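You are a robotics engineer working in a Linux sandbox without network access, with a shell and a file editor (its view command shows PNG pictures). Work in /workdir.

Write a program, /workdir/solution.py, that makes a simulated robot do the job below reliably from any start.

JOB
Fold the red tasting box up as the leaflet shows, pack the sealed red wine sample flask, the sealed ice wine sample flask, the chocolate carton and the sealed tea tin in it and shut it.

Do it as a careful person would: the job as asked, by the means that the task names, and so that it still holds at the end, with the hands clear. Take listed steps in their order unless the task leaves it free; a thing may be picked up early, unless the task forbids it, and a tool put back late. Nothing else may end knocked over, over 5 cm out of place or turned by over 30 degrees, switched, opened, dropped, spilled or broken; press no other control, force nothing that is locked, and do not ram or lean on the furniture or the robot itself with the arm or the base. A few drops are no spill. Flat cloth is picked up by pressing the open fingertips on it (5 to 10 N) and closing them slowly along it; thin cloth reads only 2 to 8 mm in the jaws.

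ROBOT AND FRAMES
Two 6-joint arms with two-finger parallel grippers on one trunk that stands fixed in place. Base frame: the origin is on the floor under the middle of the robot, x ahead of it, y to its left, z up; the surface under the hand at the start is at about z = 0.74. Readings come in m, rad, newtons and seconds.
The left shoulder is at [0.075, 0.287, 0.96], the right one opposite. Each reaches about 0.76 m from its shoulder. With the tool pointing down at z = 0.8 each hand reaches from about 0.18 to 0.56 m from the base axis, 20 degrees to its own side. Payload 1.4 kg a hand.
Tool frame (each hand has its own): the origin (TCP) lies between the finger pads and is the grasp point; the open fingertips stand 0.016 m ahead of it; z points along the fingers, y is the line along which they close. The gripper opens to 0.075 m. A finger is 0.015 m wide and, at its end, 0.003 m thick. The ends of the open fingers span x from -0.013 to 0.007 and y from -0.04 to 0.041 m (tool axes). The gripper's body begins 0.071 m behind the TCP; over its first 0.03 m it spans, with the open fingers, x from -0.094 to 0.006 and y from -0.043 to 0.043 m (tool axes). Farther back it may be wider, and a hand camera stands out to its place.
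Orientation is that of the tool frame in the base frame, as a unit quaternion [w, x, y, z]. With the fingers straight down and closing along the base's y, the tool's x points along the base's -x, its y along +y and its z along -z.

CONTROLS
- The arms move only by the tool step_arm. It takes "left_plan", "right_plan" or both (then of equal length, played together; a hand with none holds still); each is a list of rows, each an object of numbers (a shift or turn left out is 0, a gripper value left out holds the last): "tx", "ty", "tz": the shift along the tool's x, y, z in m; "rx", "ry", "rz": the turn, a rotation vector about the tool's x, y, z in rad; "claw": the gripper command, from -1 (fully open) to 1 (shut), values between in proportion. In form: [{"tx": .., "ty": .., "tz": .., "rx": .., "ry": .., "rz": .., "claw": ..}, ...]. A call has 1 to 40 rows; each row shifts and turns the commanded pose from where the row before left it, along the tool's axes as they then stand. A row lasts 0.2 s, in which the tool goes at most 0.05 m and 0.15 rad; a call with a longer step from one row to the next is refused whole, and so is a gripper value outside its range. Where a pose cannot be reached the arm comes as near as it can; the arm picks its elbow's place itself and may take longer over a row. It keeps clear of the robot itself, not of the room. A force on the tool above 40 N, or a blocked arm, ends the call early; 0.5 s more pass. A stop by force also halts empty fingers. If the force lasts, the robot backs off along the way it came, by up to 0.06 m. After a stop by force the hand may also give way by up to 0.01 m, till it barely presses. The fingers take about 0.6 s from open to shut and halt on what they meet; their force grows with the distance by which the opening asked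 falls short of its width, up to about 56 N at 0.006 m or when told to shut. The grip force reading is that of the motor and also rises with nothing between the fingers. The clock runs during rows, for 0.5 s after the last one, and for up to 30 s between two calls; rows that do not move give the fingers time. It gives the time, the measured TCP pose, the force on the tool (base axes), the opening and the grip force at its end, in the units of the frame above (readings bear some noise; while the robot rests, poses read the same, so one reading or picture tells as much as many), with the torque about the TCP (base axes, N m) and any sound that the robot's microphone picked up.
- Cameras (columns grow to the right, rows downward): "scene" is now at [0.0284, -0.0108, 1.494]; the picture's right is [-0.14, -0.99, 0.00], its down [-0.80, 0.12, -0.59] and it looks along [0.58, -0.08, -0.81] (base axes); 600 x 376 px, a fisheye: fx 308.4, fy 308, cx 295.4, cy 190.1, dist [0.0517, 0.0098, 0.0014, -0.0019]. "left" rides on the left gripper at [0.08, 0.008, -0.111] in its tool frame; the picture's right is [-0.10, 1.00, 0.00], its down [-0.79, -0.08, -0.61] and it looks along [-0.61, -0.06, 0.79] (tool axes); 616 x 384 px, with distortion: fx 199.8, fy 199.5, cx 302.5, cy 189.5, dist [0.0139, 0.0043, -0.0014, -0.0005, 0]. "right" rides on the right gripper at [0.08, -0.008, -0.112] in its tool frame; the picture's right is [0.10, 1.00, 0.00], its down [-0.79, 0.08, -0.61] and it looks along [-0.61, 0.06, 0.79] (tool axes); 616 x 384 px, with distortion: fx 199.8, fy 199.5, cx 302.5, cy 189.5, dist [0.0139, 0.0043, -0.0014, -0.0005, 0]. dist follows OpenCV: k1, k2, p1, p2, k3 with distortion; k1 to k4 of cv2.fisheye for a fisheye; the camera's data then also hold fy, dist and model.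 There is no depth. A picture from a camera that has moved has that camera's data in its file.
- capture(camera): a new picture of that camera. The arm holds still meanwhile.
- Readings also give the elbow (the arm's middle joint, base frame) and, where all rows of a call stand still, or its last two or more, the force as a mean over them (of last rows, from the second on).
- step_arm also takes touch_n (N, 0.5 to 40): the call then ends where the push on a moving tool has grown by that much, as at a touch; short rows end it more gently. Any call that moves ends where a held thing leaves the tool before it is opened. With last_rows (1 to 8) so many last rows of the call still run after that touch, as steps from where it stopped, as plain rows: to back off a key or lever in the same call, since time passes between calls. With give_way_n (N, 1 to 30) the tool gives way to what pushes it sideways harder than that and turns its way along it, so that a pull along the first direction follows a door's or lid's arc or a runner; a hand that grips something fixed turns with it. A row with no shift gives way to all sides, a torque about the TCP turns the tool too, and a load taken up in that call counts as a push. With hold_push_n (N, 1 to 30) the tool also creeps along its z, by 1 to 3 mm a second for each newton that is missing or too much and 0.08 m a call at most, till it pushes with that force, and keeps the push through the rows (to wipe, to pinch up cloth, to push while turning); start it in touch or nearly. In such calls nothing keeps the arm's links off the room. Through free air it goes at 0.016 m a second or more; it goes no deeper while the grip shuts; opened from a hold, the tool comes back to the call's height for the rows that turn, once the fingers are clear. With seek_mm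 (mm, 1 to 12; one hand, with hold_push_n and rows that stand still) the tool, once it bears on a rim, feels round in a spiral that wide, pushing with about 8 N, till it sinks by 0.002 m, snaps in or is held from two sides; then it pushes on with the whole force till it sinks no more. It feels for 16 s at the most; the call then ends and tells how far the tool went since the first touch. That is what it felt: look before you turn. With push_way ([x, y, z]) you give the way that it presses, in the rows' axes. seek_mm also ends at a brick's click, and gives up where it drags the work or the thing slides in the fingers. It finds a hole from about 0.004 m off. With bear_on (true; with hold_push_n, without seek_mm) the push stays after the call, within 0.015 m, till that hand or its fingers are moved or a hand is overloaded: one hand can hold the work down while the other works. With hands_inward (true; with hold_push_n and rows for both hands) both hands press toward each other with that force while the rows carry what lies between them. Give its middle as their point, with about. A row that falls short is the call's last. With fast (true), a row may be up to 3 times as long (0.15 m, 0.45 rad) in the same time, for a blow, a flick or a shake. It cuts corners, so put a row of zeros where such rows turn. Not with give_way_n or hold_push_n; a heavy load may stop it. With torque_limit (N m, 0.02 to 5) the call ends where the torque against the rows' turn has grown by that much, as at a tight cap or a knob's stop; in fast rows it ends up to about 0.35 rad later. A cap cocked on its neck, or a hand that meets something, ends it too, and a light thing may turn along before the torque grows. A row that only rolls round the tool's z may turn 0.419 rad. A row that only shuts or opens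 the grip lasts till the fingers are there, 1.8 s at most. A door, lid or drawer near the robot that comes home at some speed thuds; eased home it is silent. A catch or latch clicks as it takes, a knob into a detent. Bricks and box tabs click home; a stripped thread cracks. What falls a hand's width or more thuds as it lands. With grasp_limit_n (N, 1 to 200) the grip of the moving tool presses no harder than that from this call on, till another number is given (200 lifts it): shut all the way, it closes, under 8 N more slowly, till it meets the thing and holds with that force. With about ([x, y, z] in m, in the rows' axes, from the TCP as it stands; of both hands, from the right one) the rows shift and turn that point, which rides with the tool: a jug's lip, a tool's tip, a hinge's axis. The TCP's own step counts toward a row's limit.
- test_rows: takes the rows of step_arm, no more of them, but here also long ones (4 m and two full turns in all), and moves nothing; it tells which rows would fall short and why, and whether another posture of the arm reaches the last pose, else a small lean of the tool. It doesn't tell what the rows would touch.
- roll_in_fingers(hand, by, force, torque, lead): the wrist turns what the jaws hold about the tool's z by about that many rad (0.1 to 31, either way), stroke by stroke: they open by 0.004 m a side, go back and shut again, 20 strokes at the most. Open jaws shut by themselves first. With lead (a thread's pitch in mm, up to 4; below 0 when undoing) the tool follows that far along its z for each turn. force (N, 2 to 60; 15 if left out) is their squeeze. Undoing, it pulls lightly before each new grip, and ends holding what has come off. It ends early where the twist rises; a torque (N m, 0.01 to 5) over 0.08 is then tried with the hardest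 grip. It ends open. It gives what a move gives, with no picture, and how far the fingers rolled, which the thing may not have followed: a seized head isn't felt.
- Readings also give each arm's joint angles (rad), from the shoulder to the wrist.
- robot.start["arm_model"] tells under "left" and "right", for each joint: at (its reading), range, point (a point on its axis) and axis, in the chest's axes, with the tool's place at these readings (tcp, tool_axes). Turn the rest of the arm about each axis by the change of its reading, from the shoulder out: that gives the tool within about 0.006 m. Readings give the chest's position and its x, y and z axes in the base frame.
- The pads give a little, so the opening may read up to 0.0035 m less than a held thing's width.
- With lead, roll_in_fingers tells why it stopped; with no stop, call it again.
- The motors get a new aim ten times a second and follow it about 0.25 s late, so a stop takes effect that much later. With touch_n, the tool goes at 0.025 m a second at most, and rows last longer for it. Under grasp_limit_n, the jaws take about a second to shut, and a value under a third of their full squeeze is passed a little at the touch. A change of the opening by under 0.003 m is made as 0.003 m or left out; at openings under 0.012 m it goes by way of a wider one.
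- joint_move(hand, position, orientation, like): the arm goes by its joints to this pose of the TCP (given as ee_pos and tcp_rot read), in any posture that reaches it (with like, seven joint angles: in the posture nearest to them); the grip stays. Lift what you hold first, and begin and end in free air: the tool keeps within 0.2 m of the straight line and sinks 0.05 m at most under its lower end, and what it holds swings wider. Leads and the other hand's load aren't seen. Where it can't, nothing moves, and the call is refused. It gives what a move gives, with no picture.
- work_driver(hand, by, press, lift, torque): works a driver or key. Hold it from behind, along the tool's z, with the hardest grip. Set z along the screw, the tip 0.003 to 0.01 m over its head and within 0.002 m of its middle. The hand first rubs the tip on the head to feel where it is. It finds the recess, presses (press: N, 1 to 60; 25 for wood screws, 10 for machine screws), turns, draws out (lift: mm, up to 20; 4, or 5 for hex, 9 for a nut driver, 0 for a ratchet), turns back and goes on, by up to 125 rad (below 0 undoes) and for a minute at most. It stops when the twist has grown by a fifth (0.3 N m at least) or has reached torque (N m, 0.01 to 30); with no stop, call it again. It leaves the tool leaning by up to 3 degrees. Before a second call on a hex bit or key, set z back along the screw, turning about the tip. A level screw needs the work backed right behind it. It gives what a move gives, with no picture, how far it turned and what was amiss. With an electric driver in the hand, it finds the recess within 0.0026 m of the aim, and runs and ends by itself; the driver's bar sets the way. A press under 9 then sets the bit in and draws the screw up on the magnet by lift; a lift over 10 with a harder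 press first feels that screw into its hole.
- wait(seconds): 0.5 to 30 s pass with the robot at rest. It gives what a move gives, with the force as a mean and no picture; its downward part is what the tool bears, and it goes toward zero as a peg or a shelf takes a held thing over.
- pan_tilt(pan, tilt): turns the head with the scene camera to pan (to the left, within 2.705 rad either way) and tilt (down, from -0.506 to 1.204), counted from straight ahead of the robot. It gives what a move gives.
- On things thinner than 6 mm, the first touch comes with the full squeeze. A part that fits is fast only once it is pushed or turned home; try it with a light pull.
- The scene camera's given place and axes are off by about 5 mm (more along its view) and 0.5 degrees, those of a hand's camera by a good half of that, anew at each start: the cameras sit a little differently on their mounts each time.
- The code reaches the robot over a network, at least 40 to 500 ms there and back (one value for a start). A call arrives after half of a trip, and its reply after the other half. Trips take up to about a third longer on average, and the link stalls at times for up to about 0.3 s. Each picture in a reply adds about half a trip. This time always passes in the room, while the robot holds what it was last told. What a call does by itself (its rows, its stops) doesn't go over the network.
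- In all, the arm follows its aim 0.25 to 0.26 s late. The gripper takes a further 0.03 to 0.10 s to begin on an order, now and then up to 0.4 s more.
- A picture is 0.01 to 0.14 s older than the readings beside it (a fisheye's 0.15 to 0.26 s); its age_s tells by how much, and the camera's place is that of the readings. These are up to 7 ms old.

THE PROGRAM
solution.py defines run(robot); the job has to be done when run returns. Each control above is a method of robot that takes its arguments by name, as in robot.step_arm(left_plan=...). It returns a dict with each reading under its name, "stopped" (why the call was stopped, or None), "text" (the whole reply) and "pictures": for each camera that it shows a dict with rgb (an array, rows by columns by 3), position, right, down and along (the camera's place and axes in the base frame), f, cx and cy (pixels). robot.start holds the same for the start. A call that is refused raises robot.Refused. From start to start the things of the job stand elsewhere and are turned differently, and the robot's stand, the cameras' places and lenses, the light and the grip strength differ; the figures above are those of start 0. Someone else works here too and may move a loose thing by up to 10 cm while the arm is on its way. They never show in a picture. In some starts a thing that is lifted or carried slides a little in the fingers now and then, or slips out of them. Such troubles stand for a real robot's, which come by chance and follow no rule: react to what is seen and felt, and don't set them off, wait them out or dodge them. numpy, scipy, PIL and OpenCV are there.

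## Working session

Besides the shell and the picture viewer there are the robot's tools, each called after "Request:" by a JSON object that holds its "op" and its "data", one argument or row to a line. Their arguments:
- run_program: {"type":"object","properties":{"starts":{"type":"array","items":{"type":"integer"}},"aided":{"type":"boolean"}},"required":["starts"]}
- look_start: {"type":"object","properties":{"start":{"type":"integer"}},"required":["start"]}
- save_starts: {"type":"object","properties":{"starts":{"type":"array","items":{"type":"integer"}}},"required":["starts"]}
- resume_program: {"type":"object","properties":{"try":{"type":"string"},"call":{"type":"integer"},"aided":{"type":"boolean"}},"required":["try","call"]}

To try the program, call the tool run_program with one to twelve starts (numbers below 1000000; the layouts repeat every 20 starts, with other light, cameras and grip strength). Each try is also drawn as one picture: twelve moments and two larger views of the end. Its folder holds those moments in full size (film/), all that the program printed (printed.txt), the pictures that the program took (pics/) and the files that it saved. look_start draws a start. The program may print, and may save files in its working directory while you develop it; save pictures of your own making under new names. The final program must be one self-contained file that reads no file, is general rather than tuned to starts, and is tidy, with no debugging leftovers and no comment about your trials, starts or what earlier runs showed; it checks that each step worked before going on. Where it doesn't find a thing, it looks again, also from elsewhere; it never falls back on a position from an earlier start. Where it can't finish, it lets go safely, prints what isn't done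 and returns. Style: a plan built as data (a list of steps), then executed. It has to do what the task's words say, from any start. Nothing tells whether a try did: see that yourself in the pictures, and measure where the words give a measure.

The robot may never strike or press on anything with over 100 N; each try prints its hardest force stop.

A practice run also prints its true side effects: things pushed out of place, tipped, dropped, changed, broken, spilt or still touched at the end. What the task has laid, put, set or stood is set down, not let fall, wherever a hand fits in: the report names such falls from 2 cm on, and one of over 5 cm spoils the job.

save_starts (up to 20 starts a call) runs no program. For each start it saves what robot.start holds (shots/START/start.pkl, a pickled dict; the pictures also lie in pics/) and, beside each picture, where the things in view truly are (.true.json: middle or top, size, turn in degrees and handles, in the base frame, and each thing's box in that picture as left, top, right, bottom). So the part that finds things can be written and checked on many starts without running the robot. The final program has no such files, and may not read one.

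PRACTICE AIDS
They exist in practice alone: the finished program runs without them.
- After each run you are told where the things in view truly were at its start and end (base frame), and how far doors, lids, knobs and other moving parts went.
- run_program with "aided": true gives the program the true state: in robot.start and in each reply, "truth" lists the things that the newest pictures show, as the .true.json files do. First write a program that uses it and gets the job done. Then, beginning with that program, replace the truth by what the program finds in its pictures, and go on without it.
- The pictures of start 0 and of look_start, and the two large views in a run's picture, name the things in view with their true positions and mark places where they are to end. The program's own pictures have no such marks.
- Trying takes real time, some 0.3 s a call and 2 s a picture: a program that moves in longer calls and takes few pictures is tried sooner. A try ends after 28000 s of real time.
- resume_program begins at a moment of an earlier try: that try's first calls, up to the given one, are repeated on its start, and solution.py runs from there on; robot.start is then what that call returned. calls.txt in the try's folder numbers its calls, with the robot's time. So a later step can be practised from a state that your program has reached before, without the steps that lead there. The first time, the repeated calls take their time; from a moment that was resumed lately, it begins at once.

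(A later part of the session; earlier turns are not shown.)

```bash
cd /workdir; cat src/g_fold.py
```

```text
# ---------------------------------------------------------------- folding

class Hold:
    """A fingertip that keeps the box down, at that one of some places and in that posture in which it has
    most room beside the other hand's work."""

    def __init__(self, rig, hand, places, work, force):
        self.rig, self.hand = rig, hand
        busy = np.hstack([rig.posture(OTHER[hand], aim)[1] for aim in work])

        def room(choice):
            _, balls, free = rig.posture(hand, rig.pose(*choice, 0, force=force))
            arm = rig.belief.in_box(balls[0])
            return min(free, clearance(balls, busy), 3 * card_clearance(rig.belief.angles, arm[arm[:, 2] > 25]) - 10)

        choices = [(vec(*place, 2), mirrored(hand, turn(U, roll) @ down(yaw, pitch))) for place in places
                   for yaw in (20, -15, -50, -90, -125) for pitch in (0, -20, -35) for roll in (0, -25)]
        self.place, self.R = max(choices, key=room)
        rig.say('hold', self.place, self.R[:, 0], self.R[:, 2], round(room((self.place, self.R))))  # dev
        self.spot = rig.pose(self.place, self.R, 0)
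        self.above = rig.pose(self.place + 10 * UP, self.R, 0)

    def take(self, force):
        self.spot = self.rig.pose(self.place, self.R, 0)
        self.rig.go({self.hand: [self.press(0), self.press(force)]}, step=8)

    def press(self, force, against=(0, 0, 0)):
        return self.spot._replace(wrench=np.r_[self.rig.belief.box[1] @ against - force * UP, 0, 0, 0])


class Side:
    """A side that lies on the table, as worked on at this u and pitch with the flat back of its hand's shut fingers."""

    def __init__(self, rig, hand, u, pitch):
        self.rig, self.hand, self.name, self.length = rig, hand, hand + ' side', 51
        self.hinge, self.out, self.R = PANELS[self.name].hinge + u * U, PANELS[self.name].out, down(0, pitch)
        self.touch = vec(6 * (pitch < 0), -2 * SIGN[hand], 0)

    @property
    def angle(self):
        return self.rig.belief.angles[self.name]

    def ray(self, angle):
        return self.out * cos(angle) + UP * sin(angle)

    def leaning(self, place, lean, force=(0, 0, 0)):
        """The leading fingertip at a place given from the crease, the hand leaning over the side (below 0: away)."""
        return self.rig.pose(self.hinge + place, turn(np.cross(self.out, UP), lean) @ self.R, 0, self.touch, force)

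    def pose(self, place, lean, force=(0, 0, 0)):
        """The same, with as nearly this lean as the arm can take."""
        aims = [self.leaning(place, lean + change, force) for change in sorted(range(-15, 16, 3), key=abs)]
        return next((aim for aim in aims if self.rig.posture(self.hand, aim)[2] > 4), aims[0])

    def extremes(self):
        """The poses between which the work lies."""
        return [self.leaning(reach * self.ray(angle), lean, -push * self.ray(angle - 15))
                for reach, angle, lean, push in ((60, 0, -10, 0), (51, 52, 22, 9), (38, 145, -30, 0))]

    def room(self):
        return min(25, *(self.rig.posture(self.hand, aim)[2] for aim in self.extremes()))


def take_position(rig, side, hold):
    """Hold the box down with one hand, bring the other beside the side's edge and look."""
    beside = side.pose(side.out * (side.length + 10) + 10 * UP, 15)
    rig.travel({side.hand: beside, hold.hand: hold.above})
    rig.settle(*HANDS, within=2.5, tries=1)
    hold.take(12)
    rig.check(side.hand)


def prise(rig, side, hold, push=12):
    """Get a side's edge off the table: press on it toward the crease and take it up by friction."""
    out, length = side.out, side.length
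    for _ in range(5):
        if side.angle > 9:
            return
        rig.go({side.hand: [side.pose(out * (length + 7) + 3 * UP, 15), side.pose(out * (length + 5), 15, -2 * UP),
                            *(side.pose(out * length, 15, -force * out - 2 * UP) for force in (3, push))],
                hold.hand: [hold.press(14)] * 3 + [hold.press(14, 0.7 * push * out)]}, step=5)
        arc = [(0, 1), (3, 1), (7, 1), (12, 1), (19, 1), (28, 0.95), (38, 0.9), (48, 0.8), (58, 0.6)]
        rig.go({side.hand: [side.pose(length * side.ray(a), 15 + 0.15 * a,
                                      min(2.5, 1 + 0.3 * a) * side.ray(a + 90) - push * part * side.ray(a))
                            for a, part in arc],
                hold.hand: [hold.press(14, 0.7 * push * part * cos(a) * out) for a, part in arc]}, step=20)
        rig.go({side.hand: [side.pose((length + 9) * side.ray(42), 15), side.pose(out * (length + 10) + 14 * UP, 15)],
                hold.hand: [hold.press(10)]})
        rig.belief.expect(side.name, 16, 12)
        rig.belief.loosen(2)
        rig.look(side.hand, 12)
        rig.look(hold.hand, 8)
        rig.tell('prise')  # dev
    raise Failed(f'the {side.name} does not come off the table')


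def overfold(rig, side, hold, to, seconds):
    """Go under a raised side, bend it this far over and keep it there while the crease sets."""
    length, start = side.length, side.angle

    def under(angle, push):
        lean = np.interp(angle, [10, 50], [-10, -30])
        place = length * side.ray(angle) - 13 * side.ray(max(angle, 85 + lean))
        return side.pose(vec(*place[:2], max(place[2], 0) + 1), lean, push * side.ray(angle + 90))

    first = under(start, 0)
    path = [first._replace(tip=first.tip + rig.belief.box[1] @ side.out * 9)]
    path += [under(a, np.interp(a, [start, start + 25], [1, 2.5])) for a in np.linspace(start, to, 10)]
    rig.go({side.hand: path + [under(to, 4)], hold.hand: [hold.press(10)]}, step=13)
    rig.wait(seconds)
    rig.go({side.hand: [side.pose((length - 10) * side.ray(a), -30) for a in (to - 25, 100, 60)]}, step=20)
    rig.belief.expect(side.name, 0.6 * to, 8)


def raise_side(rig, hand):
    """Fold the side next to this hand up. If that has failed before, a sample may have got in the way."""
    if rig.attempt:
        locate_all(rig)
        for name, item in ITEMS.items():
            if item.hand == hand and not is_aside(rig, name):
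                set_aside(rig, name)
    ways = [(0, 0), (-25, 0), (25, 0), (40, 0), (-40, 0), (-30, -12)]
    side = max((Side(rig, hand, *way) for way in ways), key=Side.room)
    rig.say('side', side.hinge, side.touch, round(side.room()))  # dev
    places = [(side.hinge[0] + 5, -v * SIGN[hand]) for v in (38, 20)]
    hold = Hold(rig, OTHER[hand], places, side.extremes()[1:], 8 * side.out - 14 * UP)
    take_position(rig, side, hold)
    prise(rig, side, hold)
    overfold(rig, side, hold, 143, 6)


def pinching(direction, flip):
    """Tool axes, as on the flat blank, of fingers that pinch a panel and point this way along it."""
    along = vec(cos(direction), sin(direction), 0)
    return np.c_[np.cross(flip * UP, along), flip * UP, along]


def on_side(hand, angle, u, height, pitch):
    """The place and tool axes of a hand that pinches the side next to it, which stands at this angle."""
    s = SIGN[hand]
    R, shift = placed({hand + ' side': angle})[hand + ' side']
    return R @ vec(u, s * (106 + height), 0) + shift, R @ pinching(-s * (90 + pitch), -s)


def slide(rig, course, hand='right'):
    """Take the box by an upright side and slide it through some places."""
    def grip(pitch, place, width=0, height=31, lift=0):
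        point, R = on_side(hand, rig.belief.angles[hand + ' side'], 0, height, pitch)
        return Aim(vec(*place[:2], TABLE + lift) + turn(UP, place[2]) @ point, turn(UP, place[2]) @ R, width, NO_PUSH)

    def room(pitch):
        return min(20, *(rig.posture(hand, grip(pitch, place, 24, 66))[2] for place in (rig.belief.place, *course)))

    pitch = max((0, -10, 10, -20, -30), key=room)
    rig.travel({hand: grip(pitch, rig.belief.place, 24, 66), OTHER[hand]: rest(OTHER[hand])})
    rig.check(hand)
    start, end = rig.belief.place, course[-1]
    rig.go({hand: [grip(pitch, start, 24, 56), grip(pitch, start, 24)]}, step=15)
    rig.settle(hand, within=2.5, tries=1)
    rig.pinch({hand: grip(pitch, start)})
    rig.go({hand: [grip(pitch, place, lift=2) for place in course]}, step=12, swing=0.07)
    rig.settle(hand, within=3)
    rig.go({hand: [grip(pitch, end, 20)] * 3 + [grip(pitch, end, 20, 85)]})
    rig.belief.assume(Belief.PLACE, end, 1)
    rig.check(hand, 6)
    rig.tell('slid')  # dev


def slide_to_bench(rig):
    course, rig.course = rig.course[1:], rig.course[-1:] * 2
    slide(rig, course)


def fold_ear(rig, hand, end):
    """Pinch an ear and turn it in as far as the wrist goes. Its side is kept short of upright, or the ear would jam."""
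    s, e, side, ear = SIGN[hand], {'front': -1, 'back': 1}[end], hand + ' side', f'{hand} {end} ear'
    start = rig.belief.angles[ear]

    def grip(way, angle, width=0, lift=0):
        R, shift = placed({side: min(rig.belief.angles[side], 84), ear: angle})[ear]
        place = R @ vec(e * (92 if way[0] else 104), s * (133 + lift), 0) + shift
        return rig.pose(place, R @ turn(U, -90 * s) @ down(*way), width)

    def farthest(way):
        angle = start
        while angle < 150 and rig.posture(hand, grip(way, angle, 28 * (angle == start)))[2] > 0:
            angle += 3
        return angle - 3

    way = max(((yaw, pitch) for pitch in (0, -8, 8, -16, 16, -24) for yaw in (0, 180)),
              key=lambda way: farthest(way) - abs(way[1]) / 2)
    most = farthest(way)
    rig.say(ear, way, most)  # dev
    stroke = [grip(way, a) for a in np.linspace(start, most, int((most - start) / 7) + 2)]
    hold = Hold(rig, OTHER[hand], [(190, -50 * s), (150, -85 * s), (-5, -55 * s)], stroke[::4], -6 * UP)
    rig.travel({hand: grip(way, start, 24, 32), hold.hand: hold.above})
    hold.take(6)
    rig.check(hand)
    rig.go({hand: [grip(way, start, 24, 20), grip(way, start, 24)]}, step=15)
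    rig.settle(hand, within=2.5, tries=1)
    rig.pinch({hand: grip(way, start)})
    rig.go({hand: [grip(way, a) for a in (*np.arange(start, most, 7), most)]}, swing=0.135)
    rig.wait(5)
    back = 0.58 * most
    release = [grip(way, back, 20)] * 3 + [grip(way, back, 20, 36)]
    rig.go({hand: [grip(way, a) for a in np.arange(most, back, -7)] + release}, swing=0.135)
    rig.belief.expect(ear, back, 8)


# Ways to tip the tray: how far, the hands' pitch and lean, the x to which the crease slides, and by which tilt.
TIPS_FORWARD = [(72, pitch, 86, 400, 56) for pitch in (15, 22)]
TIPS_BACK = [(most, -52, lean, 240, most) for most in (85, 80) for lean in (96, 94, 92)]


def tip_tray(rig, wall, ways, squeeze, end_x):
    """Take the tray by both sides and tip it onto a wall, so that the table folds that wall up.
    Of the ways to do it, the first that leaves the arms room is taken."""
    hinge, out, x = PANELS[wall].hinge, PANELS[wall].out, rig.belief.box[0][0]

    def grip(hand, way, tilt, width=0, lift=0, push=0, base=0):
        _, pitch, lean, crease_x, there = way
        place, R = on_side(hand, rig.belief.angles[hand + ' side'] if width else lean, 25 * out[0], 31 + lift, pitch)
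        tipped = turn(np.cross(UP, out), tilt)
        place = hinge + tipped @ (place - hinge)
        place[0] += base + (crease_x - x - hinge[0] - base) * (1 - cos(min(tilt, there))) / (1 - cos(there))
        return rig.pose(place, tipped @ R, width, force=-push * UP)

    def both(stages, **options):
        rig.go({h: [grip(h, way, *stage) for stage in stages] for h in HANDS}, **options)

    def room(way):
        stages = [(0, 24, 35), *zip(np.linspace(0, way[0], 7)), (way[0], 0, 0, 3),
                  (0, 0, 0, 0, moved), (0, 20, 0, 0, moved)]
        postures = [[rig.posture(h, grip(h, way, *stage)) for h in HANDS] for stage in stages]
        return min(min(6, left[2], right[2], clearance(left[1], right[1]) - 7) for left, right in postures)

    shifts = end_x - x - np.arange(0, 100, 2)
    moved = next((shift for shift in shifts if leaflet_gap(rig, rig.belief.place + shift * U) > 4), 0)
    way = max(ways, key=room)
    angle = way[0]
    rig.say('tip', way, round(room(way)), round(moved))  # dev
    rig.travel({h: grip(h, way, 0, 24, 35) for h in HANDS})
    rig.check('left')
    rig.look('right')
    both([(0, 24, 25), (0, 24)], step=15)
    rig.settle(*HANDS, within=2.5, tries=1)
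    tilts = np.linspace(0, angle, 15)
    rig.pinch({h: grip(h, way, 0) for h in HANDS}, grasp_limit_n=min(squeeze + 8 * rig.attempt, 200))
    both([(a, 0, 0, -0.5) for a in tilts] + [(angle, 0, 0, 3)])
    rig.wait(5)
    both([(a, 0, 0, 0, moved) for a in [*tilts[::-1], 0]] + [(0, 20, 0, 0, moved)] * 3)
    both([(0, 20, 40, 0, moved)], grasp_limit_n=200)
    rig.belief.x[Belief.PLACE] += rig.belief.box[1] @ U * moved
    rig.belief.expect(wall, 36, 6)


# The stages of the roll: the front wall's angle, the inner wall's to it, the hand's lean, the grip's width, the push.
ROLLING = [(0, 0, -5, 0, 0), (60, 8, -15, 0, 1), (80, 22, -20, 20, 1.5), (90, 35, -25, 44, 2), (92, 60, -25, 44, 3),
           (92, 90, -20, 44, 4), (91, 115, -10, 40, 4), (90, 140, 0, 32, 3)]


def expect_square(rig):
    for crease in (*lineage('inner wall'), *lineage('left front ear'), *lineage('right front ear')):
        rig.belief.expect(crease, 90, 1)


def astride_front(rig, hand, v, z, width):
    return rig.pose(mirrored(hand, (-63, v, z)), mirrored(hand, down(-90, -27)), width)


def roll_front(rig, hand):
    """Push the front wall up against a side that the other hand keeps upright, roll the inner wall over the ears
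    with one finger while the other backs the front wall, and pinch the two together. The fingers stay astride them."""
    s, v, other = SIGN[hand], 26 * SIGN[hand], OTHER[hand]
    R0 = mirrored(hand, down(-90, -22))
    ahead = np.sign(R0[0, 1]) * V

    def at(wall, roll, lean, width, push=0, off=0):
        R, shift = placed({'front wall': wall, 'wall top': roll / 2, 'inner wall': roll / 2})['inner wall']
        edge = R @ vec(-171.5, v, -2) + shift + off * vec(-R[0, 2], 0, max(-R[2, 2], 0))
        aims = [rig.pose(edge + 15 * turn(V, max(wall + roll, 104 + angle)) @ U, turn(V, angle) @ R0, width,
                         ahead * width / 2, push * R[:, 2]) for angle in range(lean, lean + 31, 3)]
        return next((aim for aim in aims if rig.posture(hand, aim)[2] > 4), aims[0])

    def side(angle, width, lift=0, push=0):
        return rig.pose(*on_side(other, angle, 22, 29 + lift, 5), width, force=push * vec(0, s * 0.5, -1))

    def backed(z, width, lean=0, push=0):
        return rig.pose((-66, v, z), turn(V, lean) @ R0, width, -ahead * max(width, 6) / 2, -push * UP)

    angles = rig.belief.angles
    wall, roll, now = angles['front wall'], angles['wall top'] + angles['inner wall'], angles[other + ' side']
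    first = sum(w + r < wall + roll + 15 for w, r, *_ in ROLLING[1:-1])
    stages = [(wall, roll, *ROLLING[first][2:4], 0, off) for off in (12, 0)]
    stages += [(max(w, wall), max(r, roll), *how) for w, r, *how in ROLLING[first + 1:]]
    rig.say('leans', [round(bearing(-a.R[2, 2], -a.R[0, 2])) for a in (at(*stage) for stage in stages)])  # dev
    rig.travel({hand: at(*stages[0]), other: side(now, 24, 35)}, 110)
    rig.check(other)
    rig.go({other: [side(now, 24, 30)]})
    rig.settle(other, within=2.5, tries=1)
    rig.go({other: [side(now, 24)]}, step=15)
    rig.pinch({other: side(90, 0)})
    rig.go({other: [side(92, 0, 0, 6)]})
    rig.belief.expect(other + ' side', 91, 2)
    rig.check(hand)
    rig.descend(hand, [at(*stage) for stage in stages], 12)
    rig.descend(hand, [backed(4, 26, 0, 10)], 12)
    rig.go({hand: [backed(7, 24), backed(8, 14)]}, step=12)
    rig.go({hand: [backed(8, 0, -3), backed(8, 0, -8), backed(8, 0)]}, step=12)
    rig.wait(2)
    expect_square(rig)
    rig.go({hand: [astride_front(rig, hand, 26, 10, 14)] * 3 + [astride_front(rig, hand, 66, 12, 14)]}, step=12)
    rig.go({other: [side(90, 20)] * 3 + [side(90, 20, 40)]})


def close_front(rig, hand):
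    """Roll the inner wall in. Pinch it lightly, to bring its tabs over their slots, and press it till they click."""
    other, pinch = OTHER[hand], partial(astride_front, rig, hand, 66)

    def press(z, force=0):
        R = turn(V, 8) @ mirrored(other, down(-10, 0, -8))
        return rig.pose(mirrored(other, (-62, 62, z)), R, 0, force=-force * UP)

    if is_rolled(rig):
        rig.travel({hand: pinch(68, 30), other: press(66)})
        rig.check(hand)
        rig.descend(hand, [pinch(58, 30), pinch(36, 30)], 15)
        rig.descend(hand, [pinch(12, 30)], 15)
    else:
        roll_front(rig, hand)
        rig.travel({other: press(66)})
    rig.settle(hand)
    rig.go({hand: [rig.aim[hand]._replace(width=0)] * 2}, grasp_limit_n=8)
    rig.check(other)
    rig.go({other: [press(60)]})
    rig.settle(other)
    rig.go({other: [press(53, 20)]})
    rig.go({hand: [pinch(12, 24)] * 2})
    for force in (24, 28):
        if rig.clicks < 2:
            rig.go({other: [press(53, force)]})
    rig.go({hand: [pinch(80, 24)]}, grasp_limit_n=200)
    rig.go({other: [press(53), press(85)]})
    expect_square(rig)


def is_rolled(rig):
    angles = rig.belief.angles
    return angles['front wall'] > 78 and angles['wall top'] + angles['inner wall'] > 160


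def is_latched(rig):
    """Tabs that have been pressed a few times and keep the wall rolled are home, even if no click was heard."""
    return is_rolled(rig) and (rig.clicks >= 2 or rig.attempt >= 2)
```

```bash
cd /workdir; cat src/e_rig.py src/z_run.py
```

```text
# ---------------------------------------------------------------- moving

# Where the fingertips are to be in the base frame, the grip's width (None: as it is), and the force and torque
# with which they are to press there.
Aim = namedtuple('Aim', 'tip R width wrench')
NO_PUSH = np.zeros(6)


def blend(a, b, part):
    return Aim(a.tip + (b.tip - a.tip) * part, a.R @ matrix(rotvec(a.R.T @ b.R) * part),
               a.width + (b.width - a.width) * part, a.wrench + (b.wrench - a.wrench) * part)


def row_count(a, b, step, swing):
    """How many rows lead from one aim to the next. A change of the push shifts the command, too."""
    way, push = norm(b.tip - a.tip), norm((b.wrench - a.wrench)[:3])
    return int(np.ceil(max(way / step, norm(rotvec(a.R.T @ b.R)) / swing, push / 2.5, (way + 10 * push) / 44, 1)))


def as_steps(command, rows):
    """Aims and their commands as rows of step_arm, each a step from the command before."""
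    for aim, (tip, R) in rows:
        (last_tip, last_R), command = command, (tip, R)
        shift = (tip - last_tip - TIP * (R - last_R)[:, 2]) @ last_R / 1000
        values = [*shift, *rotvec(last_R.T @ R), np.clip(1 - 2 * aim.width / OPEN, -1, 1)]
        yield dict(zip(('tx', 'ty', 'tz', 'rx', 'ry', 'rz', 'claw'), map(float, values)))


class Rig:
    """The robot, with what is known of its errors and of the box."""

    def __init__(self, robot):
        self.robot, self.reply = robot, robot.start
        self.arms = {h: Arm(robot.start['arm_model'][h], np.array(robot.start['chest position'])) for h in HANDS}
        self.belief = Belief(self.arms)
        self.bias = {h: np.zeros(6) for h in HANDS}
        self.command = {h: self.read(h) for h in HANDS}
        self.aim = {h: Aim(*self.tool(h), self.width(h), NO_PUSH) for h in HANDS}
        self.spots, self.evidence, self.load, self.course, self.clicks, self.attempt = {}, {}, {}, [], 0, 0

    def call(self, control, **arguments):
        reply = getattr(self.robot, control)(**arguments)
        if 'left_ee_pos' in reply:
            self.reply = reply
        self.clicks += (reply.get('heard') or '').count('click')
        return reply

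    def read(self, hand):
        w, x, y, z = self.reply[hand + '_tcp_rot']
        R = Rotation.from_quat([x, y, z, w]).as_matrix()
        return 1000 * np.array(self.reply[hand + '_ee_pos']) + TIP * R[:, 2], R

    def q(self, hand):
        return self.arms[hand].solve(*self.read(hand), np.array(self.reply[hand + '_joint angles'])[JOINTS])[0]

    def width(self, hand):
        return 1000 * self.reply[hand + '_gripper_width']

    def tool(self, hand):
        return self.belief.tool(hand, self.q(hand))

    def at(self, hand, point=(0, 0, 0)):
        """Where a point of the tool, given from the tip, truly is in the box frame."""
        tip, R = self.tool(hand)
        return self.belief.in_box(tip + R @ point)

    def pose(self, place, R, width=None, point=(0, 0, 0), force=(0, 0, 0)):
        """The Aim that puts a point of the tool at a place and presses there, all given in the box frame."""
        origin, axes = self.belief.box
        lever, force = axes @ R @ point, axes @ force
        return Aim(origin + axes @ place - lever, axes @ R, width, np.r_[force, np.cross(lever, force)])

    def stance(self, hand, q, aim):
        """The joints' command for an aim that they reach at q, and the arm's balls, both true and as commanded."""
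        arm, width = self.arms[hand], aim.width or 0
        command = np.clip(arm.pressing(q, aim.wrench) + self.bias[hand], *(arm.limits + [0.013, -0.013]).T)
        return command, np.array([self.belief.balls(hand, q, width), arm.balls(command, width)])

    def route(self, paths, step, swing, gap):
        """Cut the hands' paths into rows. Gives each hand's aims and commands, row by row."""
        aims, q = dict(self.aim), {h: self.q(h) for h in HANDS}
        balls = {h: self.stance(h, q[h], aims[h])[1] for h in HANDS}
        least_gap = min(gap, clearance(*balls.values()) - 3)
        rows = {h: [] for h in paths}
        for k in range(max(map(len, paths.values()))):
            goals = {h: path[min(k, len(path) - 1)] for h, path in paths.items()}
            goals = {h: g._replace(width=aims[h].width) if g.width is None else g for h, g in goals.items()}
            count = max(row_count(aims[h], goal, step, swing) for h, goal in goals.items())
            for i in range(count):
                for h, goal in goals.items():
                    aim, arm = blend(aims[h], goal, (i + 1) / count), self.arms[h]
                    q[h], miss = self.belief.joints(h, aim.tip, aim.R, q[h])
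                    command, balls[h] = self.stance(h, q[h], aim)
                    if miss > 1 or arm.room(q[h]) < -0.01 or shelf_clearance(balls[h]) < 1:
                        raise OutOfReach(f'the {h} hand cannot reach {self.belief.in_box(aim.tip).round()}')
                    rows[h].append((aim, arm.pose(command)[:2]))
                if clearance(*balls.values()) < least_gap:
                    raise OutOfReach('the hands would meet')
            aims.update(goals)
        return rows

    def go(self, paths, step=30, swing=0.11, gap=5, slips=2, **options):
        """Take each hand through its list of aims, both in step and a gap apart, by at most step (mm) and swing (rad)
        a row. It goes on after a few stops for card that slides out from between the fingers."""
        rows = self.route(paths, step, swing, gap)
        while any(rows.values()):
            plans = {h + '_plan': list(as_steps(self.command[h], rows[h][:40])) for h in rows}
            reply = self.call('step_arm', **plans, **options)
            cut = re.search(r'(?:stopped in|out of reach.*?) row (\d+)', reply['text'])
            done = int(cut[1]) if cut else 40
            for h in rows:
                (self.aim[h], self.command[h]), rows[h] = rows[h][:done][-1], rows[h][done:]
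            if reply['stopped']:
                remainder = {h: [self.aim[h]] + [aim for aim, _ in rows.get(h, [])] for h in HANDS}
                for h in HANDS:
                    self.start_anew(h)
                if 'left the tool' in reply['stopped']:
                    if slips and not self.load:
                        return self.go(remainder, step + 1, swing + 0.005, gap, slips - 1, **options)
                    self.load = {}
            if reply['stopped'] or 'out of reach' in reply['text']:
                raise Failed(f"a move was cut short ({reply['stopped'] or 'out of reach'})")

    def go_any(self, choices, **options):
        """Go by the first of some choices of paths that the arms can follow."""
        for paths in choices[:-1]:
            with suppress(OutOfReach):
                return self.go(paths, **options)
        self.go(choices[-1], **options)

    def descend(self, hand, path, step):
        """Go through a path, at whose end nothing may hold the fingers up."""
        self.go({hand: path}, step=step, gap=0)
        if self.tool(hand)[0][2] > path[-1].tip[2] + 10:
            raise Failed(f'something is in the way of the {hand} hand')

    def start_anew(self, hand):
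        """The robot has taken the hand's present pose for its command."""
        self.command[hand], self.aim[hand] = self.read(hand), Aim(*self.tool(hand), self.aim[hand].width, NO_PUSH)

    def pin(self, hand):
        """Give the robot the hand's command outright, in case a row that fell short has left it elsewhere."""
        tip, R = self.command[hand]
        self.call('joint_move', hand=hand, position=list((tip - TIP * R[:, 2]) / 1000),
                  orientation=list(np.roll(Rotation.from_matrix(R).as_quat(), 1)),
                  like=self.reply[hand + '_joint angles'])

    def settle(self, *hands, within=1.5, tries=2):
        """Work off what sag and friction leave between free hands and their aims."""
        for _ in range(tries):
            off = [h for h in hands if norm(self.tool(h)[0] - self.aim[h].tip) > within]
            if not off:
                return
            for h in off:
                q = self.q(h)
                wanted = self.belief.joints(h, self.aim[h].tip, self.aim[h].R, q)[0]
                self.bias[h] = np.clip(self.bias[h] + 0.8 * (wanted - q), -0.04, 0.04)
            self.go({h: [self.aim[h]] for h in off})

    def pinch(self, aims, **options):
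        """Shut the fingers on the card at these aims."""
        self.go({h: [aim] * 2 for h, aim in aims.items()}, step=15, **options)
        if min(map(self.width, aims)) < CARD / 4:
            raise Failed('the fingers have missed the card')

    def wait(self, seconds):
        self.call('wait', seconds=seconds)

    def shoot(self, camera):
        picture = self.call('capture', camera=camera)['pictures'][camera]
        return Shot(camera, picture, {h: self.q(h) for h in HANDS}, {h: self.width(h) for h in HANDS})

    def learn(self, shot, radius=8):
        """Update the belief by a shot; the aims follow, so that the hands stay where they are."""
        q = {h: self.belief.joints(h, aim.tip, aim.R, self.q(h))[0] for h, aim in self.aim.items()}
        counts = self.belief.update(shot, radius)
        self.aim = {h: Aim(*self.belief.tool(h, q[h]), aim.width, aim.wrench) for h, aim in self.aim.items()}
        return counts

    def look(self, camera, radius=8):
        return self.learn(self.shoot(camera), radius)

    def check(self, hand, shift=3):
        """Take a fresh look at the box, which may have slid, with this hand's camera or else another."""
        self.belief.loosen(shift)
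        if not any(self.look(camera, 10) for camera in (hand, OTHER[hand], 'scene')):
            raise Failed('the box is not where it was')

    def posture(self, hand, aim):
        """The joint readings for an aim, the arm's balls there, and how freely it gets there (below 0: not at all)."""
        q, miss = self.belief.joints(hand, aim.tip, aim.R, self.arms[hand].posture(aim.tip, aim.R))
        balls = self.stance(hand, q, aim)[1]
        gap = min(shelf_clearance(balls), (balls[0, 2 * len(FINGER):] @ [0, 0, 1, -1]).min() - TABLE - 4)
        freedom = min(300 * (self.arms[hand].room(q) - 0.05), 2 * gap - 8, 100 * (q[2] - 0.4))
        return q, balls, -miss if miss > 1 else freedom

    def lifted(self, hand, aim, height):
        """An aim without its push and at least this high over the table, leaning if only that gets it there."""
        aim = aim._replace(tip=vec(*aim.tip[:2], max(aim.tip[2], TABLE + height)), wrench=NO_PUSH)
        axis = np.cross(aim.tip - self.arms[hand].points[0], UP)
        leaning = (aim._replace(R=turn(axis / norm(axis), lean) @ aim.R) for lean in range(0, 31, 5))
        return next((a for a in leaning if self.posture(hand, a)[2] > 0), aim)

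    def card_gap(self, hand, aim):
        """The gap between the card and a hand there, with the sample that it may hold."""
        load = [np.r_[aim.tip + turn(UP, angle) @ U * 35, 9] for angle in range(0, 360, 45) if hand in self.load]
        return card_clearance(self.belief.angles, self.belief.in_box([*self.posture(hand, aim)[1][0], *load]))

    def over(self, hand, goal, height, start=None):
        """A path up to this height, or as much higher as the card needs, across as the joints take it, and down."""
        for level in range(height, 251, 30):
            ends = [self.lifted(hand, aim, level) for aim in (start or self.aim[hand], goal)]
            a, b = (self.posture(hand, aim)[0] for aim in ends)
            across = [self.lifted(hand, Aim(*self.belief.tool(hand, q), goal.width, NO_PUSH), level - 10)
                      for q in np.linspace(a, b, 10)[1:-1]]
            if all(self.card_gap(hand, aim) > 14 for aim in across):
                break
        return [ends[0], across[2], across[5], ends[1], goal]

    def travel(self, goals, height=85):
        """Take the hands over the work to their goals: together, one after the other, or by way of their rests."""
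        paths = {h: self.over(h, goal, height) for h, goal in goals.items()}
        choices = [paths] + [{h: path if h == first else path[:1] * 3 + path for h, path in paths.items()}
                             for first in goals]
        away = {h: self.over(h, rest(h), height) for h in goals}
        back = {h: self.over(h, goal, height, rest(h))[1:] for h, goal in goals.items()}
        for last in goals:
            choices.append({h: away[h] + away[h][-1:] * 3 + back[h] if h == last else path[:1] * 4 + path
                            for h, path in paths.items()})
        self.go_any(choices, step=40, swing=0.135)


def rest(hand):
    """Where a hand waits, out of the other one's way and out of the head camera's view of the box."""
    return Aim(vec(300, 430 * SIGN[hand], 930), down(-30 * SIGN[hand], -10), None, NO_PUSH)


# ---------------------------------------------------------------- the job

def folded(crease, least):
    return lambda rig: rig.belief.angles[crease] >= least


def is_shut(rig):
    angles = rig.belief.angles
    return angles['back wall'] > 82 and angles['back wall'] + angles['lid'] > 176


# A step: what it is for, what does it and with which arguments, what tells that it is done (None: having run),
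# which creases are looked at afterward, and which earlier steps are seen to again before it is tried again.
Step = namedtuple('Step', 'purpose act arguments done watch needs', defaults=((), None, (), ()))
LID_READY = [
    Step('bring the tray to the middle', slide, ([MIDDLE],), partial(is_at, place=MIDDLE)),
    *(Step(f'fold the {h} wing in', fold_lid_flap, (h, f'{h} wing', WING), folded(f'{h} wing', 85.5),
           ['lid', f'{h} wing']) for h in HANDS),
    Step('fold the tuck in', fold_lid_flap, ('right', 'tuck', TUCK), folded('tuck', 52), ['lid', 'tuck']),
    Step('spread the sides', spread_sides)]
PLAN = [
    Step('find the flat box', calibrate),
    Step('find the samples', locate_all),
    Step('choose where to fold the box', choose_bench),
    *(Step(f'set the {name} aside', set_aside, (name,), partial(is_aside, name=name))
      for name, item in ITEMS.items() if not item.flask),
    Step('fold the right side up', raise_side, ('right',), folded('right side', 72), ['right side']),
    Step('slide the box into place', slide_to_bench, (), lambda rig: is_at(rig, rig.course[-1])),
    Step('find the samples again', locate_all),
    *(Step(f'take the {name} out of the way', set_aside, (name,), partial(is_aside, name=name)) for name in ITEMS),
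    Step('fold the left side up', raise_side, ('left',), folded('left side', 72), ['left side']),
    *(Step(f'fold the {h} {end} ear in', fold_ear, (h, end), folded(f'{h} {end} ear', 74), [f'{h} {end} ear'])
      for h in HANDS for end in ('back', 'front')),
    Step('fold the front wall up', tip_tray, ('front wall', TIPS_FORWARD, 200, 380), folded('front wall', 28),
         ['front wall']),
    Step('roll the inner wall in and press its tabs home', close_front, ('left',), is_latched,
         ['inner wall', 'right side']),
    Step('fold the back wall up', tip_tray, ('back wall', TIPS_BACK, 18, 345), folded('back wall', 26), ['back wall']),
    *(Step(f'pack the {name}', pack, (name,), partial(is_packed, name=name)) for name in ITEMS),
    *LID_READY,
    Step('shut the lid', shut_lid, ('left',), is_shut, ['lid', 'tuck', 'left wing', 'right wing'], LID_READY)]


def let_go(rig):
    """Put back a sample that is still held, stop pressing, open the fingers and lift both hands."""
    for hand, origin in rig.load.items():
        if rig.width(hand) > 15:
            rig.travel({hand: rig.lifted(hand, origin, 40)})
            rig.go({hand: [origin]}, step=12)
    rig.load = {}
    rig.go({h: [Aim(*rig.tool(h), min(rig.width(h) + 14, OPEN), NO_PUSH)] * 3 for h in HANDS}, gap=-np.inf)
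    up = {h: rig.lifted(h, rig.aim[h], 85) for h in HANDS}
    rig.go_any([{h: [aim._replace(R=turn(U, -SIGN[h] * lean) @ aim.R)] for h, aim in up.items()}
                for lean in (0, 10, 20)], step=15, grasp_limit_n=200)
    for hand in HANDS:
        rig.pin(hand)
    rig.show(*HANDS, tag='pinned')  # dev


def carry_out(rig, step, tries=5):
    """Work at a step till it is done. After a mishap, let go and take stock before trying again."""
    mishap = None
    for attempt in range(tries + 1):
        try:
            if mishap:
                let_go(rig)
                survey(rig, step.watch)
                mishap = None
            if attempt and step.watch:
                measure(rig, step.watch)
            if step.done and step.done(rig):
                return
            if attempt < tries:
                for earlier in step.needs if attempt else ():
                    carry_out(rig, earlier, 2)
                rig.say(f'== #{rig.calls} {step.purpose} {attempt or ""}')  # dev
                rig.attempt = attempt
                step.act(rig, *step.arguments)
                if not step.done:
                    return
        except (Failed, rig.robot.Refused) as error:
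            mishap = error
            rig.say(f'#{rig.calls} MISHAP {error}')  # dev
    raise Failed(mishap or f'{tries} tries did not do it')


def run(robot):
    rig = Rig(robot)
    for index, step in enumerate(PLAN):
        try:
            carry_out(rig, step)
        except Failed as error:
            print(f'Could not {step.purpose}: {error}.')
            print('Not done:', '; '.join(later.purpose for later in PLAN[index:]))
            for withdraw in (let_go, park):
                with suppress(Failed, robot.Refused):
                    withdraw(rig)
            return
    print('The box is folded, packed and shut.')
```

```bash
cd /workdir; for d in runs/052_start*; do echo "== $d"; grep -n -i "click" $d/calls.txt | cut -c1-200; cat $d/printed.txt | tail -5; done; ls runs/052_start80; head -c 1500 runs/052_start80/calls.txt
```

```text
== runs/052_start80
Could not fold the back wall up: the box does not look as it should.
Not done: fold the back wall up; pack the red wine flask; pack the ice wine flask; pack the chocolate carton; pack the tea tin; bring the tray to the middle; fold the left wing in; fold the right wing in; fold the tuck in; spread the sides; shut the lid
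== runs/052_start81
The box is folded, packed and shut.
== runs/052_start82
The box is folded, packed and shut.
== runs/052_start83
The box is folded, packed and shut.
== runs/052_start84
The box is folded, packed and shut.
== runs/052_start89
The box is folded, packed and shut.
== runs/052_start90
The box is folded, packed and shut.
== runs/052_start92
The box is folded, packed and shut.
== runs/052_start93
Could not shut the lid: the box does not look as it should.
Not done: shut the lid
== runs/052_start95
The box is folded, packed and shut.
== runs/052_start97
The box is folded, packed and shut.
== runs/052_start99
The box is folded, packed and shut.
calls.txt
film
film.png
pics
printed.txt
solution.py
1 4.0 s step_arm
2 5.3 s pan_tilt
3 6.6 s wait
4 6.8 s capture
5 10.8 s step_arm
6 11.0 s capture
7 11.4 s capture
8 14.6 s step_arm
9 14.9 s capture
10 15.3 s capture
11 18.1 s step_arm
12 18.3 s capture
13 18.8 s capture
14 21.4 s step_arm
15 21.6 s capture
16 22.0 s capture
17 25.3 s step_arm
18 25.6 s capture
19 26.0 s capture
20 28.6 s step_arm
21 28.8 s capture
22 29.2 s capture
23 31.6 s step_arm
24 31.9 s capture
25 32.3 s capture
26 34.9 s step_arm
27 35.1 s capture
28 35.5 s capture
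29 38.9 s step_arm
30 39.2 s capture
31 39.6 s capture
32 43.8 s step_arm
33 44.0 s capture
34 48.1 s step_arm
35 48.4 s capture
36 56.8 s step_arm
37 57.0 s capture
38 58.8 s step_arm
39 59.0 s capture
40 60.5 s step_arm
41 61.5 s step_arm
42 61.7 s capture
43 64.8 s step_arm
44 68.2 s step_arm
45 68.5 s capture
46 69.8 s step_arm
47 70.8 s step_arm
48 71.8 s step_arm
49 73.3 s step_arm
50 74.3 s step_arm
51 76.0 s step_arm
52 78.0 s step_arm
53 80.0 s step_arm
54 80.3 s capture
55 83.7 s step_arm
56 84.0 s capture
57 94.9 s step_arm
58 95.1 s capture
59 96.6 s step_arm
60 97.7 s step_arm
61 97.9 s capture
62 99.4 s step_arm
63 101.0 s step_arm
64 102.0 s joint_move
65 102.9 s joint_move
66 106.8 s step_arm
67 107.0 s capture
68 109.5 s step_arm
69 109.7 s capture
70 119.8 s step_arm
71 120.1 s capture
72 121.6 s step_arm
73 121.8 s capture
74 123.2 s step_arm
75 123.4 s capture
76 126.1 s step_arm
77 128.9 s step_arm
78 129.1 s capture
79 130.3 s step_arm
80 131.3 s step_arm
81 132.2 s
```

View /workdir/runs/052_start80/film.png

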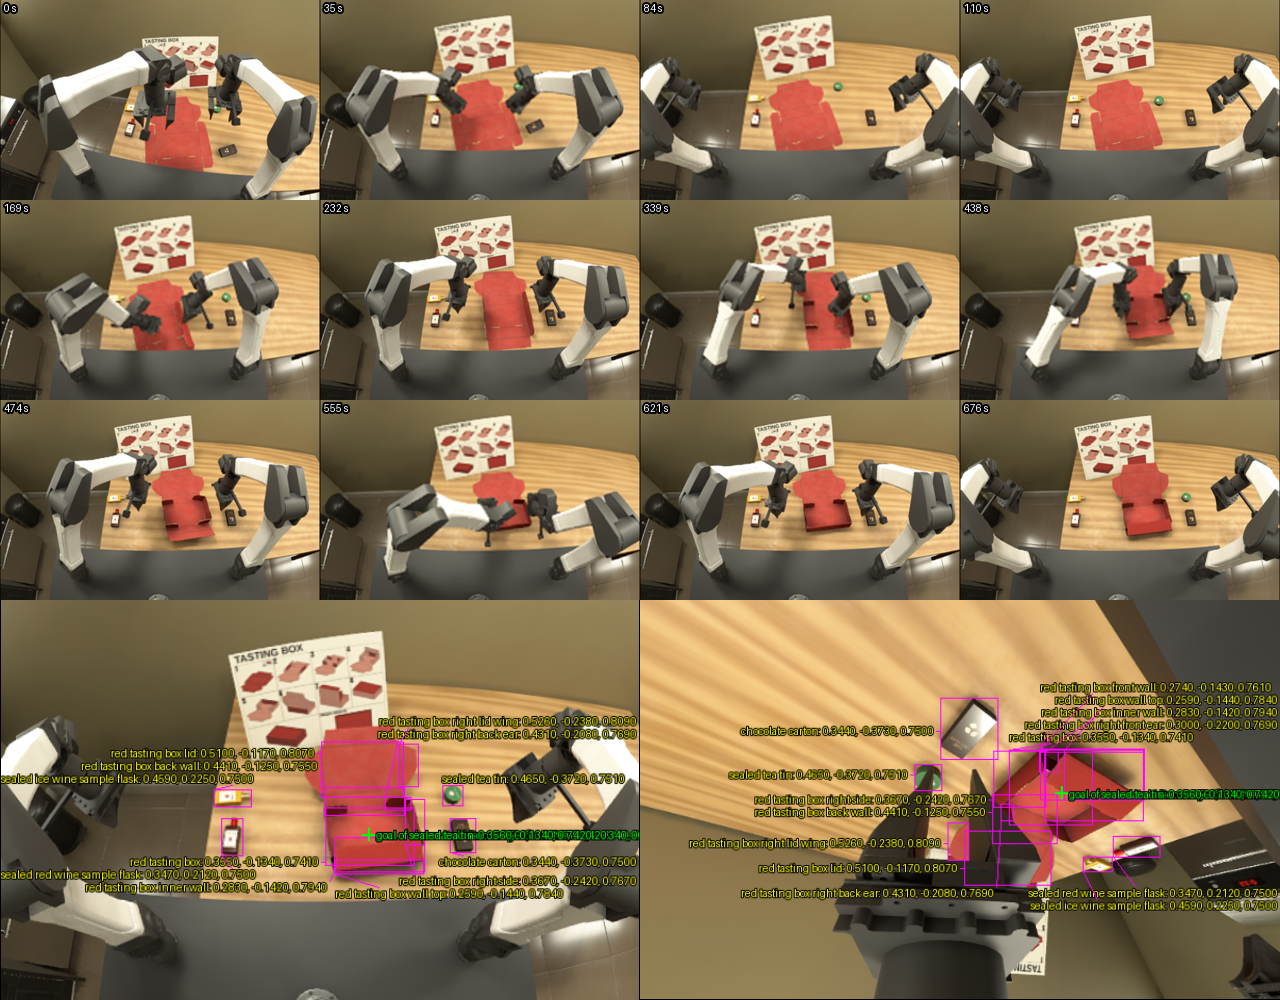

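```bash
cd /workdir; awk '$2>470 {printf "%s:%s:%s  ", $1,$2,substr($4,1,4)} END{print ""}' runs/052_start80/calls.txt; cat dev/harness.py; cat dev/mk.py; cat dev/e9.py
```

```text
235:473.4:step  236:473.6:capt  237:474.0:capt  238:474.3:capt  239:481.1:step  240:481.3:capt  241:482.0:capt  242:483.4:step  243:484.6:step  244:485.9:step  245:487.4:step  246:487.6:capt  247:493.1:step  248:494.7:step  249:496.5:step  250:498.0:step  251:500.8:wait  252:502.9:step  253:505.1:step  254:507.1:step  255:508.0:step  256:509.0:step  257:510.5:step  258:510.8:capt  259:512.1:step  260:513.1:step  261:514.1:step  262:516.9:step  263:518.1:step  264:519.4:step  265:522.2:step  266:526.2:step  267:526.5:capt  268:526.8:capt  269:527.1:capt  270:533.3:step  271:533.5:capt  272:534.2:capt  273:536.0:step  274:537.1:step  275:538.6:step  276:542.9:step  277:548.6:wait  278:553.5:step  279:554.7:step  280:558.1:step  281:558.3:capt  282:558.7:capt  283:559.0:capt  284:565.3:step  285:565.6:capt  286:566.2:capt  287:568.0:step  288:569.0:step  289:570.9:step  290:575.1:step  291:580.9:wait  292:585.7:step  293:587.0:step  294:590.4:step  295:590.7:capt  296:591.0:capt  297:591.4:capt  298:597.7:step  299:597.9:capt  300:598.5:capt  301:600.4:step  302:601.5:step  303:605.8:step  304:611.5:wait  305:616.4:step  306:617.5:step  307:620.9:step  308:621.1:capt  309:621.5:capt  310:621.9:capt  311:628.3:step  312:628.5:capt  313:629.2:capt  314:631.0:step  315:632.0:step  316:633.3:step  317:637.6:step  318:643.3:wait  319:648.1:step  320:649.3:step  321:652.8:step  322:653.1:capt  323:653.4:capt  324:653.8:capt  325:660.3:step  326:661.3:step  327:662.3:join  328:663.2:join  329:667.1:step  330:667.3:capt  331:671.1:step  332:672.0:step  333:673.0:join  334:673.9:join  335:676.2:step  
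import pickle, traceback
DRY=False; DIG=0; CHEAT=False
def I(v): return ','.join(str(int(round(x))) for x in v)
def AB(n): return ''.join(w[0] for w in n.replace('red tasting box ','').replace('lid wing','wing').replace('lid flap','tuck').split()).upper()
def tang(T): return ' '.join(sorted(f"{AB(t['name'])}={t['now']:.{DIG}f}" for t in T or [] if 'now' in t and abs(t['now'])>2))+''.join(f" B{I(np.array(t['centre'])*1000)},{t['yaw']+90:.0f},{t.get('tilt',0):.0f}" for t in T or [] if t['name']=='red tasting box')
class Dev(Rig):
    def __init__(s,robot):
        s.io=dict(out=open('out.txt','w'),log=[],states={},T=None,A={})
        if STATE:
            d=pickle.loads(STATE); A={}
            for h in HANDS: A[h]=Arm.__new__(Arm); A[h].__dict__.update(d['arms'][h])
            b=Belief(A); b.__dict__.update(d['belief']); d.update(arms=A,belief=b,aim={h:Aim(*a) for h,a in d['aim'].items()},load={h:Aim(*a) for h,a in (d['load'] or {}).items()},robot=robot); s.__dict__.update(d)
        else: s.calls=0; Rig.__init__(s,robot)
    def mark(s):
        d={k:v for k,v in s.__dict__.items() if k not in('io','robot')}
        d.update(arms={h:a.__dict__ for h,a in s.arms.items()},belief={k:v for k,v in s.belief.__dict__.items() if k!='arms'},aim={h:tuple(a) for h,a in s.aim.items()},load={h:tuple(a) for h,a in s.load.items()},reply={k:v for k,v in s.reply.items() if k not in('pictures','truth')})
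        s.io['states'][s.calls]=pickle.dumps(d)
    def say(s,*a): print(*a,file=s.io['out'],flush=True)
    def call(s,control,**k):
        s.mark(); r=Rig.call(s,control,**k); s.calls+=1
        if r.get('truth'): s.io['T']=r['truth']
        for t in r.get('truth') or []:
            n=t['name'].replace('red tasting box ','').replace('lid wing','wing').replace('lid flap','tuck')
            if 'now' in t and n in CREASES: s.io['A'][n]=(t['now'],s.calls)
        extra=[(k,r[k]) for k in r if not any(x in k for x in ('allow','arm_model','_ee_pos','_tcp_rot','contact_force','wrist_torque','gripper_width','finger_force','joint angles','_elbow','chest','head pan','mean force','stops so far')) and k not in ('stopped','text','time','truth','pictures','taken')]
        if extra: s.say(f'#{s.calls} !!',str(extra)[:200])
        return r
    def show(s,*hs,tag=''):
        o=f'#{s.calls} {tag}'
        for h in hs:
            t=s.at(h); o+=f" {h[0]} {I(t)} e {I(t-s.belief.in_box(s.aim[h].tip))} F {I(s.reply[h+'_contact_force'])} w{s.width(h):.0f}"
        s.say(o,'|',tang(s.io['T']))
    def go(s,paths,*a,**k):
        import sys
        try: Rig.go(s,paths,*a,**k)
        finally:
            f=sys._getframe(1)
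            if f.f_code.co_name not in ('settle','calibrate','go_any','take'): s.show(*(HANDS if f.f_code.co_name=='descend' else paths),tag=f.f_code.co_name)
    def shoot(s,camera):
        sh=Rig.shoot(s,camera); s.io['log'].append(dict(call=s.calls,shot=(camera,sh.picture,sh.q,sh.widths),x=s.belief.x.copy(),P=s.belief.P.copy(),truth=s.io['T'])); return sh
    def look(s,camera,*a,**k):
        if DRY: s.calls+=1; return {n:(50,50) for n in PANELS}
        r=Rig.look(s,camera,*a,**k); s.io['log'][-1].update(x1=s.belief.x.copy(),counts=r)
        if not r: s.say(f'#{s.calls} look {camera} FAILED')
        return r
    def tell(s,tag=''):
        s.say(f"#{s.calls} [{tag}] t={s.reply['time']:.0f} est",' '.join(sorted(f'{AB(n)}={a:.0f}' for n,a in s.belief.angles.items() if abs(a)>2)),'B'+I(s.belief.x[Belief.PLACE]),'| true',tang(s.io['T']))
    def titems(s):
        T={t['name']:t for t in s.io['T'] or []}; b=T.get('red tasting box')
        if b: s.say('items',' '.join(f"{n.replace('sealed ','')[:3]} {I((np.array(t['centre'])-b['centre'])*1000@turn(UP,b['yaw']+90))},{t['yaw']-b['yaw']:.0f}" for n,t in T.items() if 'sealed' in n or 'choc' in n))
    def measured(s,creases):
        if not DRY: s.io['log'][-1].update(measure=creases,xm=s.belief.x.copy(),Pm=s.belief.P.copy(),A=dict(s.io['A']))
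    def cheat(s):
        for n,(a,c) in s.io['A'].items():
            if abs(a-s.belief.angles[n])>6 and c>s.calls-4:
                s.say('CHEAT' if CHEAT else 'OFF',n,round(s.belief.angles[n]),round(a))
                if CHEAT: s.belief.expect(n,a,2)
def run(robot):
    np.set_printoptions(suppress=True,linewidth=200,precision=2)
    g=Dev(robot); _rv=Belief.revise
    def rv(b,*a):
        A=b.angles; r=not DRY and _rv(b,*a)
        if r: g.say(f'#{g.calls} REVISED',*(f'{AB(n)} {A[n]:.0f}->{x:.0f}' for n,x in b.angles.items() if x!=A[n]))
        return r
    Belief.revise=rv
    try: main(g)
    except Exception: g.say(f'#{g.calls}',' / '.join(l.strip() for l in traceback.format_exc().splitlines() if 'File' in l and 'line' in l)[-300:],traceback.format_exc().splitlines()[-1])
    g.mark(); pickle.dump(g.io['log'],open('log.pkl','wb')); pickle.dump(g.io['states'],open('states.pkl','wb'))
# mk.py exp1,exp2 [RUN CALL]
import sys,pickle,glob
st=None
if len(sys.argv)>2: st=pickle.load(open(glob.glob(f'/workdir/runs/{sys.argv[2]}*/states.pkl')[0],'rb'))[int(sys.argv[3])]
rd=lambda n:open(f'/workdir/dev/{n}.py').read()
open('/workdir/solution.py','w').write(''.join(open(f).read() for f in sorted(glob.glob('/workdir/src/*.py')))+f'\nSTATE={st!r}\n'+rd('harness')+''.join(rd(n) for n in sys.argv[1].split(',')))
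import shutil; shutil.copy('/workdir/solution.py','/tmp/sol_dev.py')
def main(g):
    for i in range(getattr(g,'step',0),len(PLAN)):
        g.step=i
        if PLAN[i].purpose.startswith(STOP): break
        carry_out(g,PLAN[i],TRIES)
        if PLAN[i].act in (pack,shut_lid): g.titems()
    g.tell('END')
STOP='xx'; TRIES=4
```

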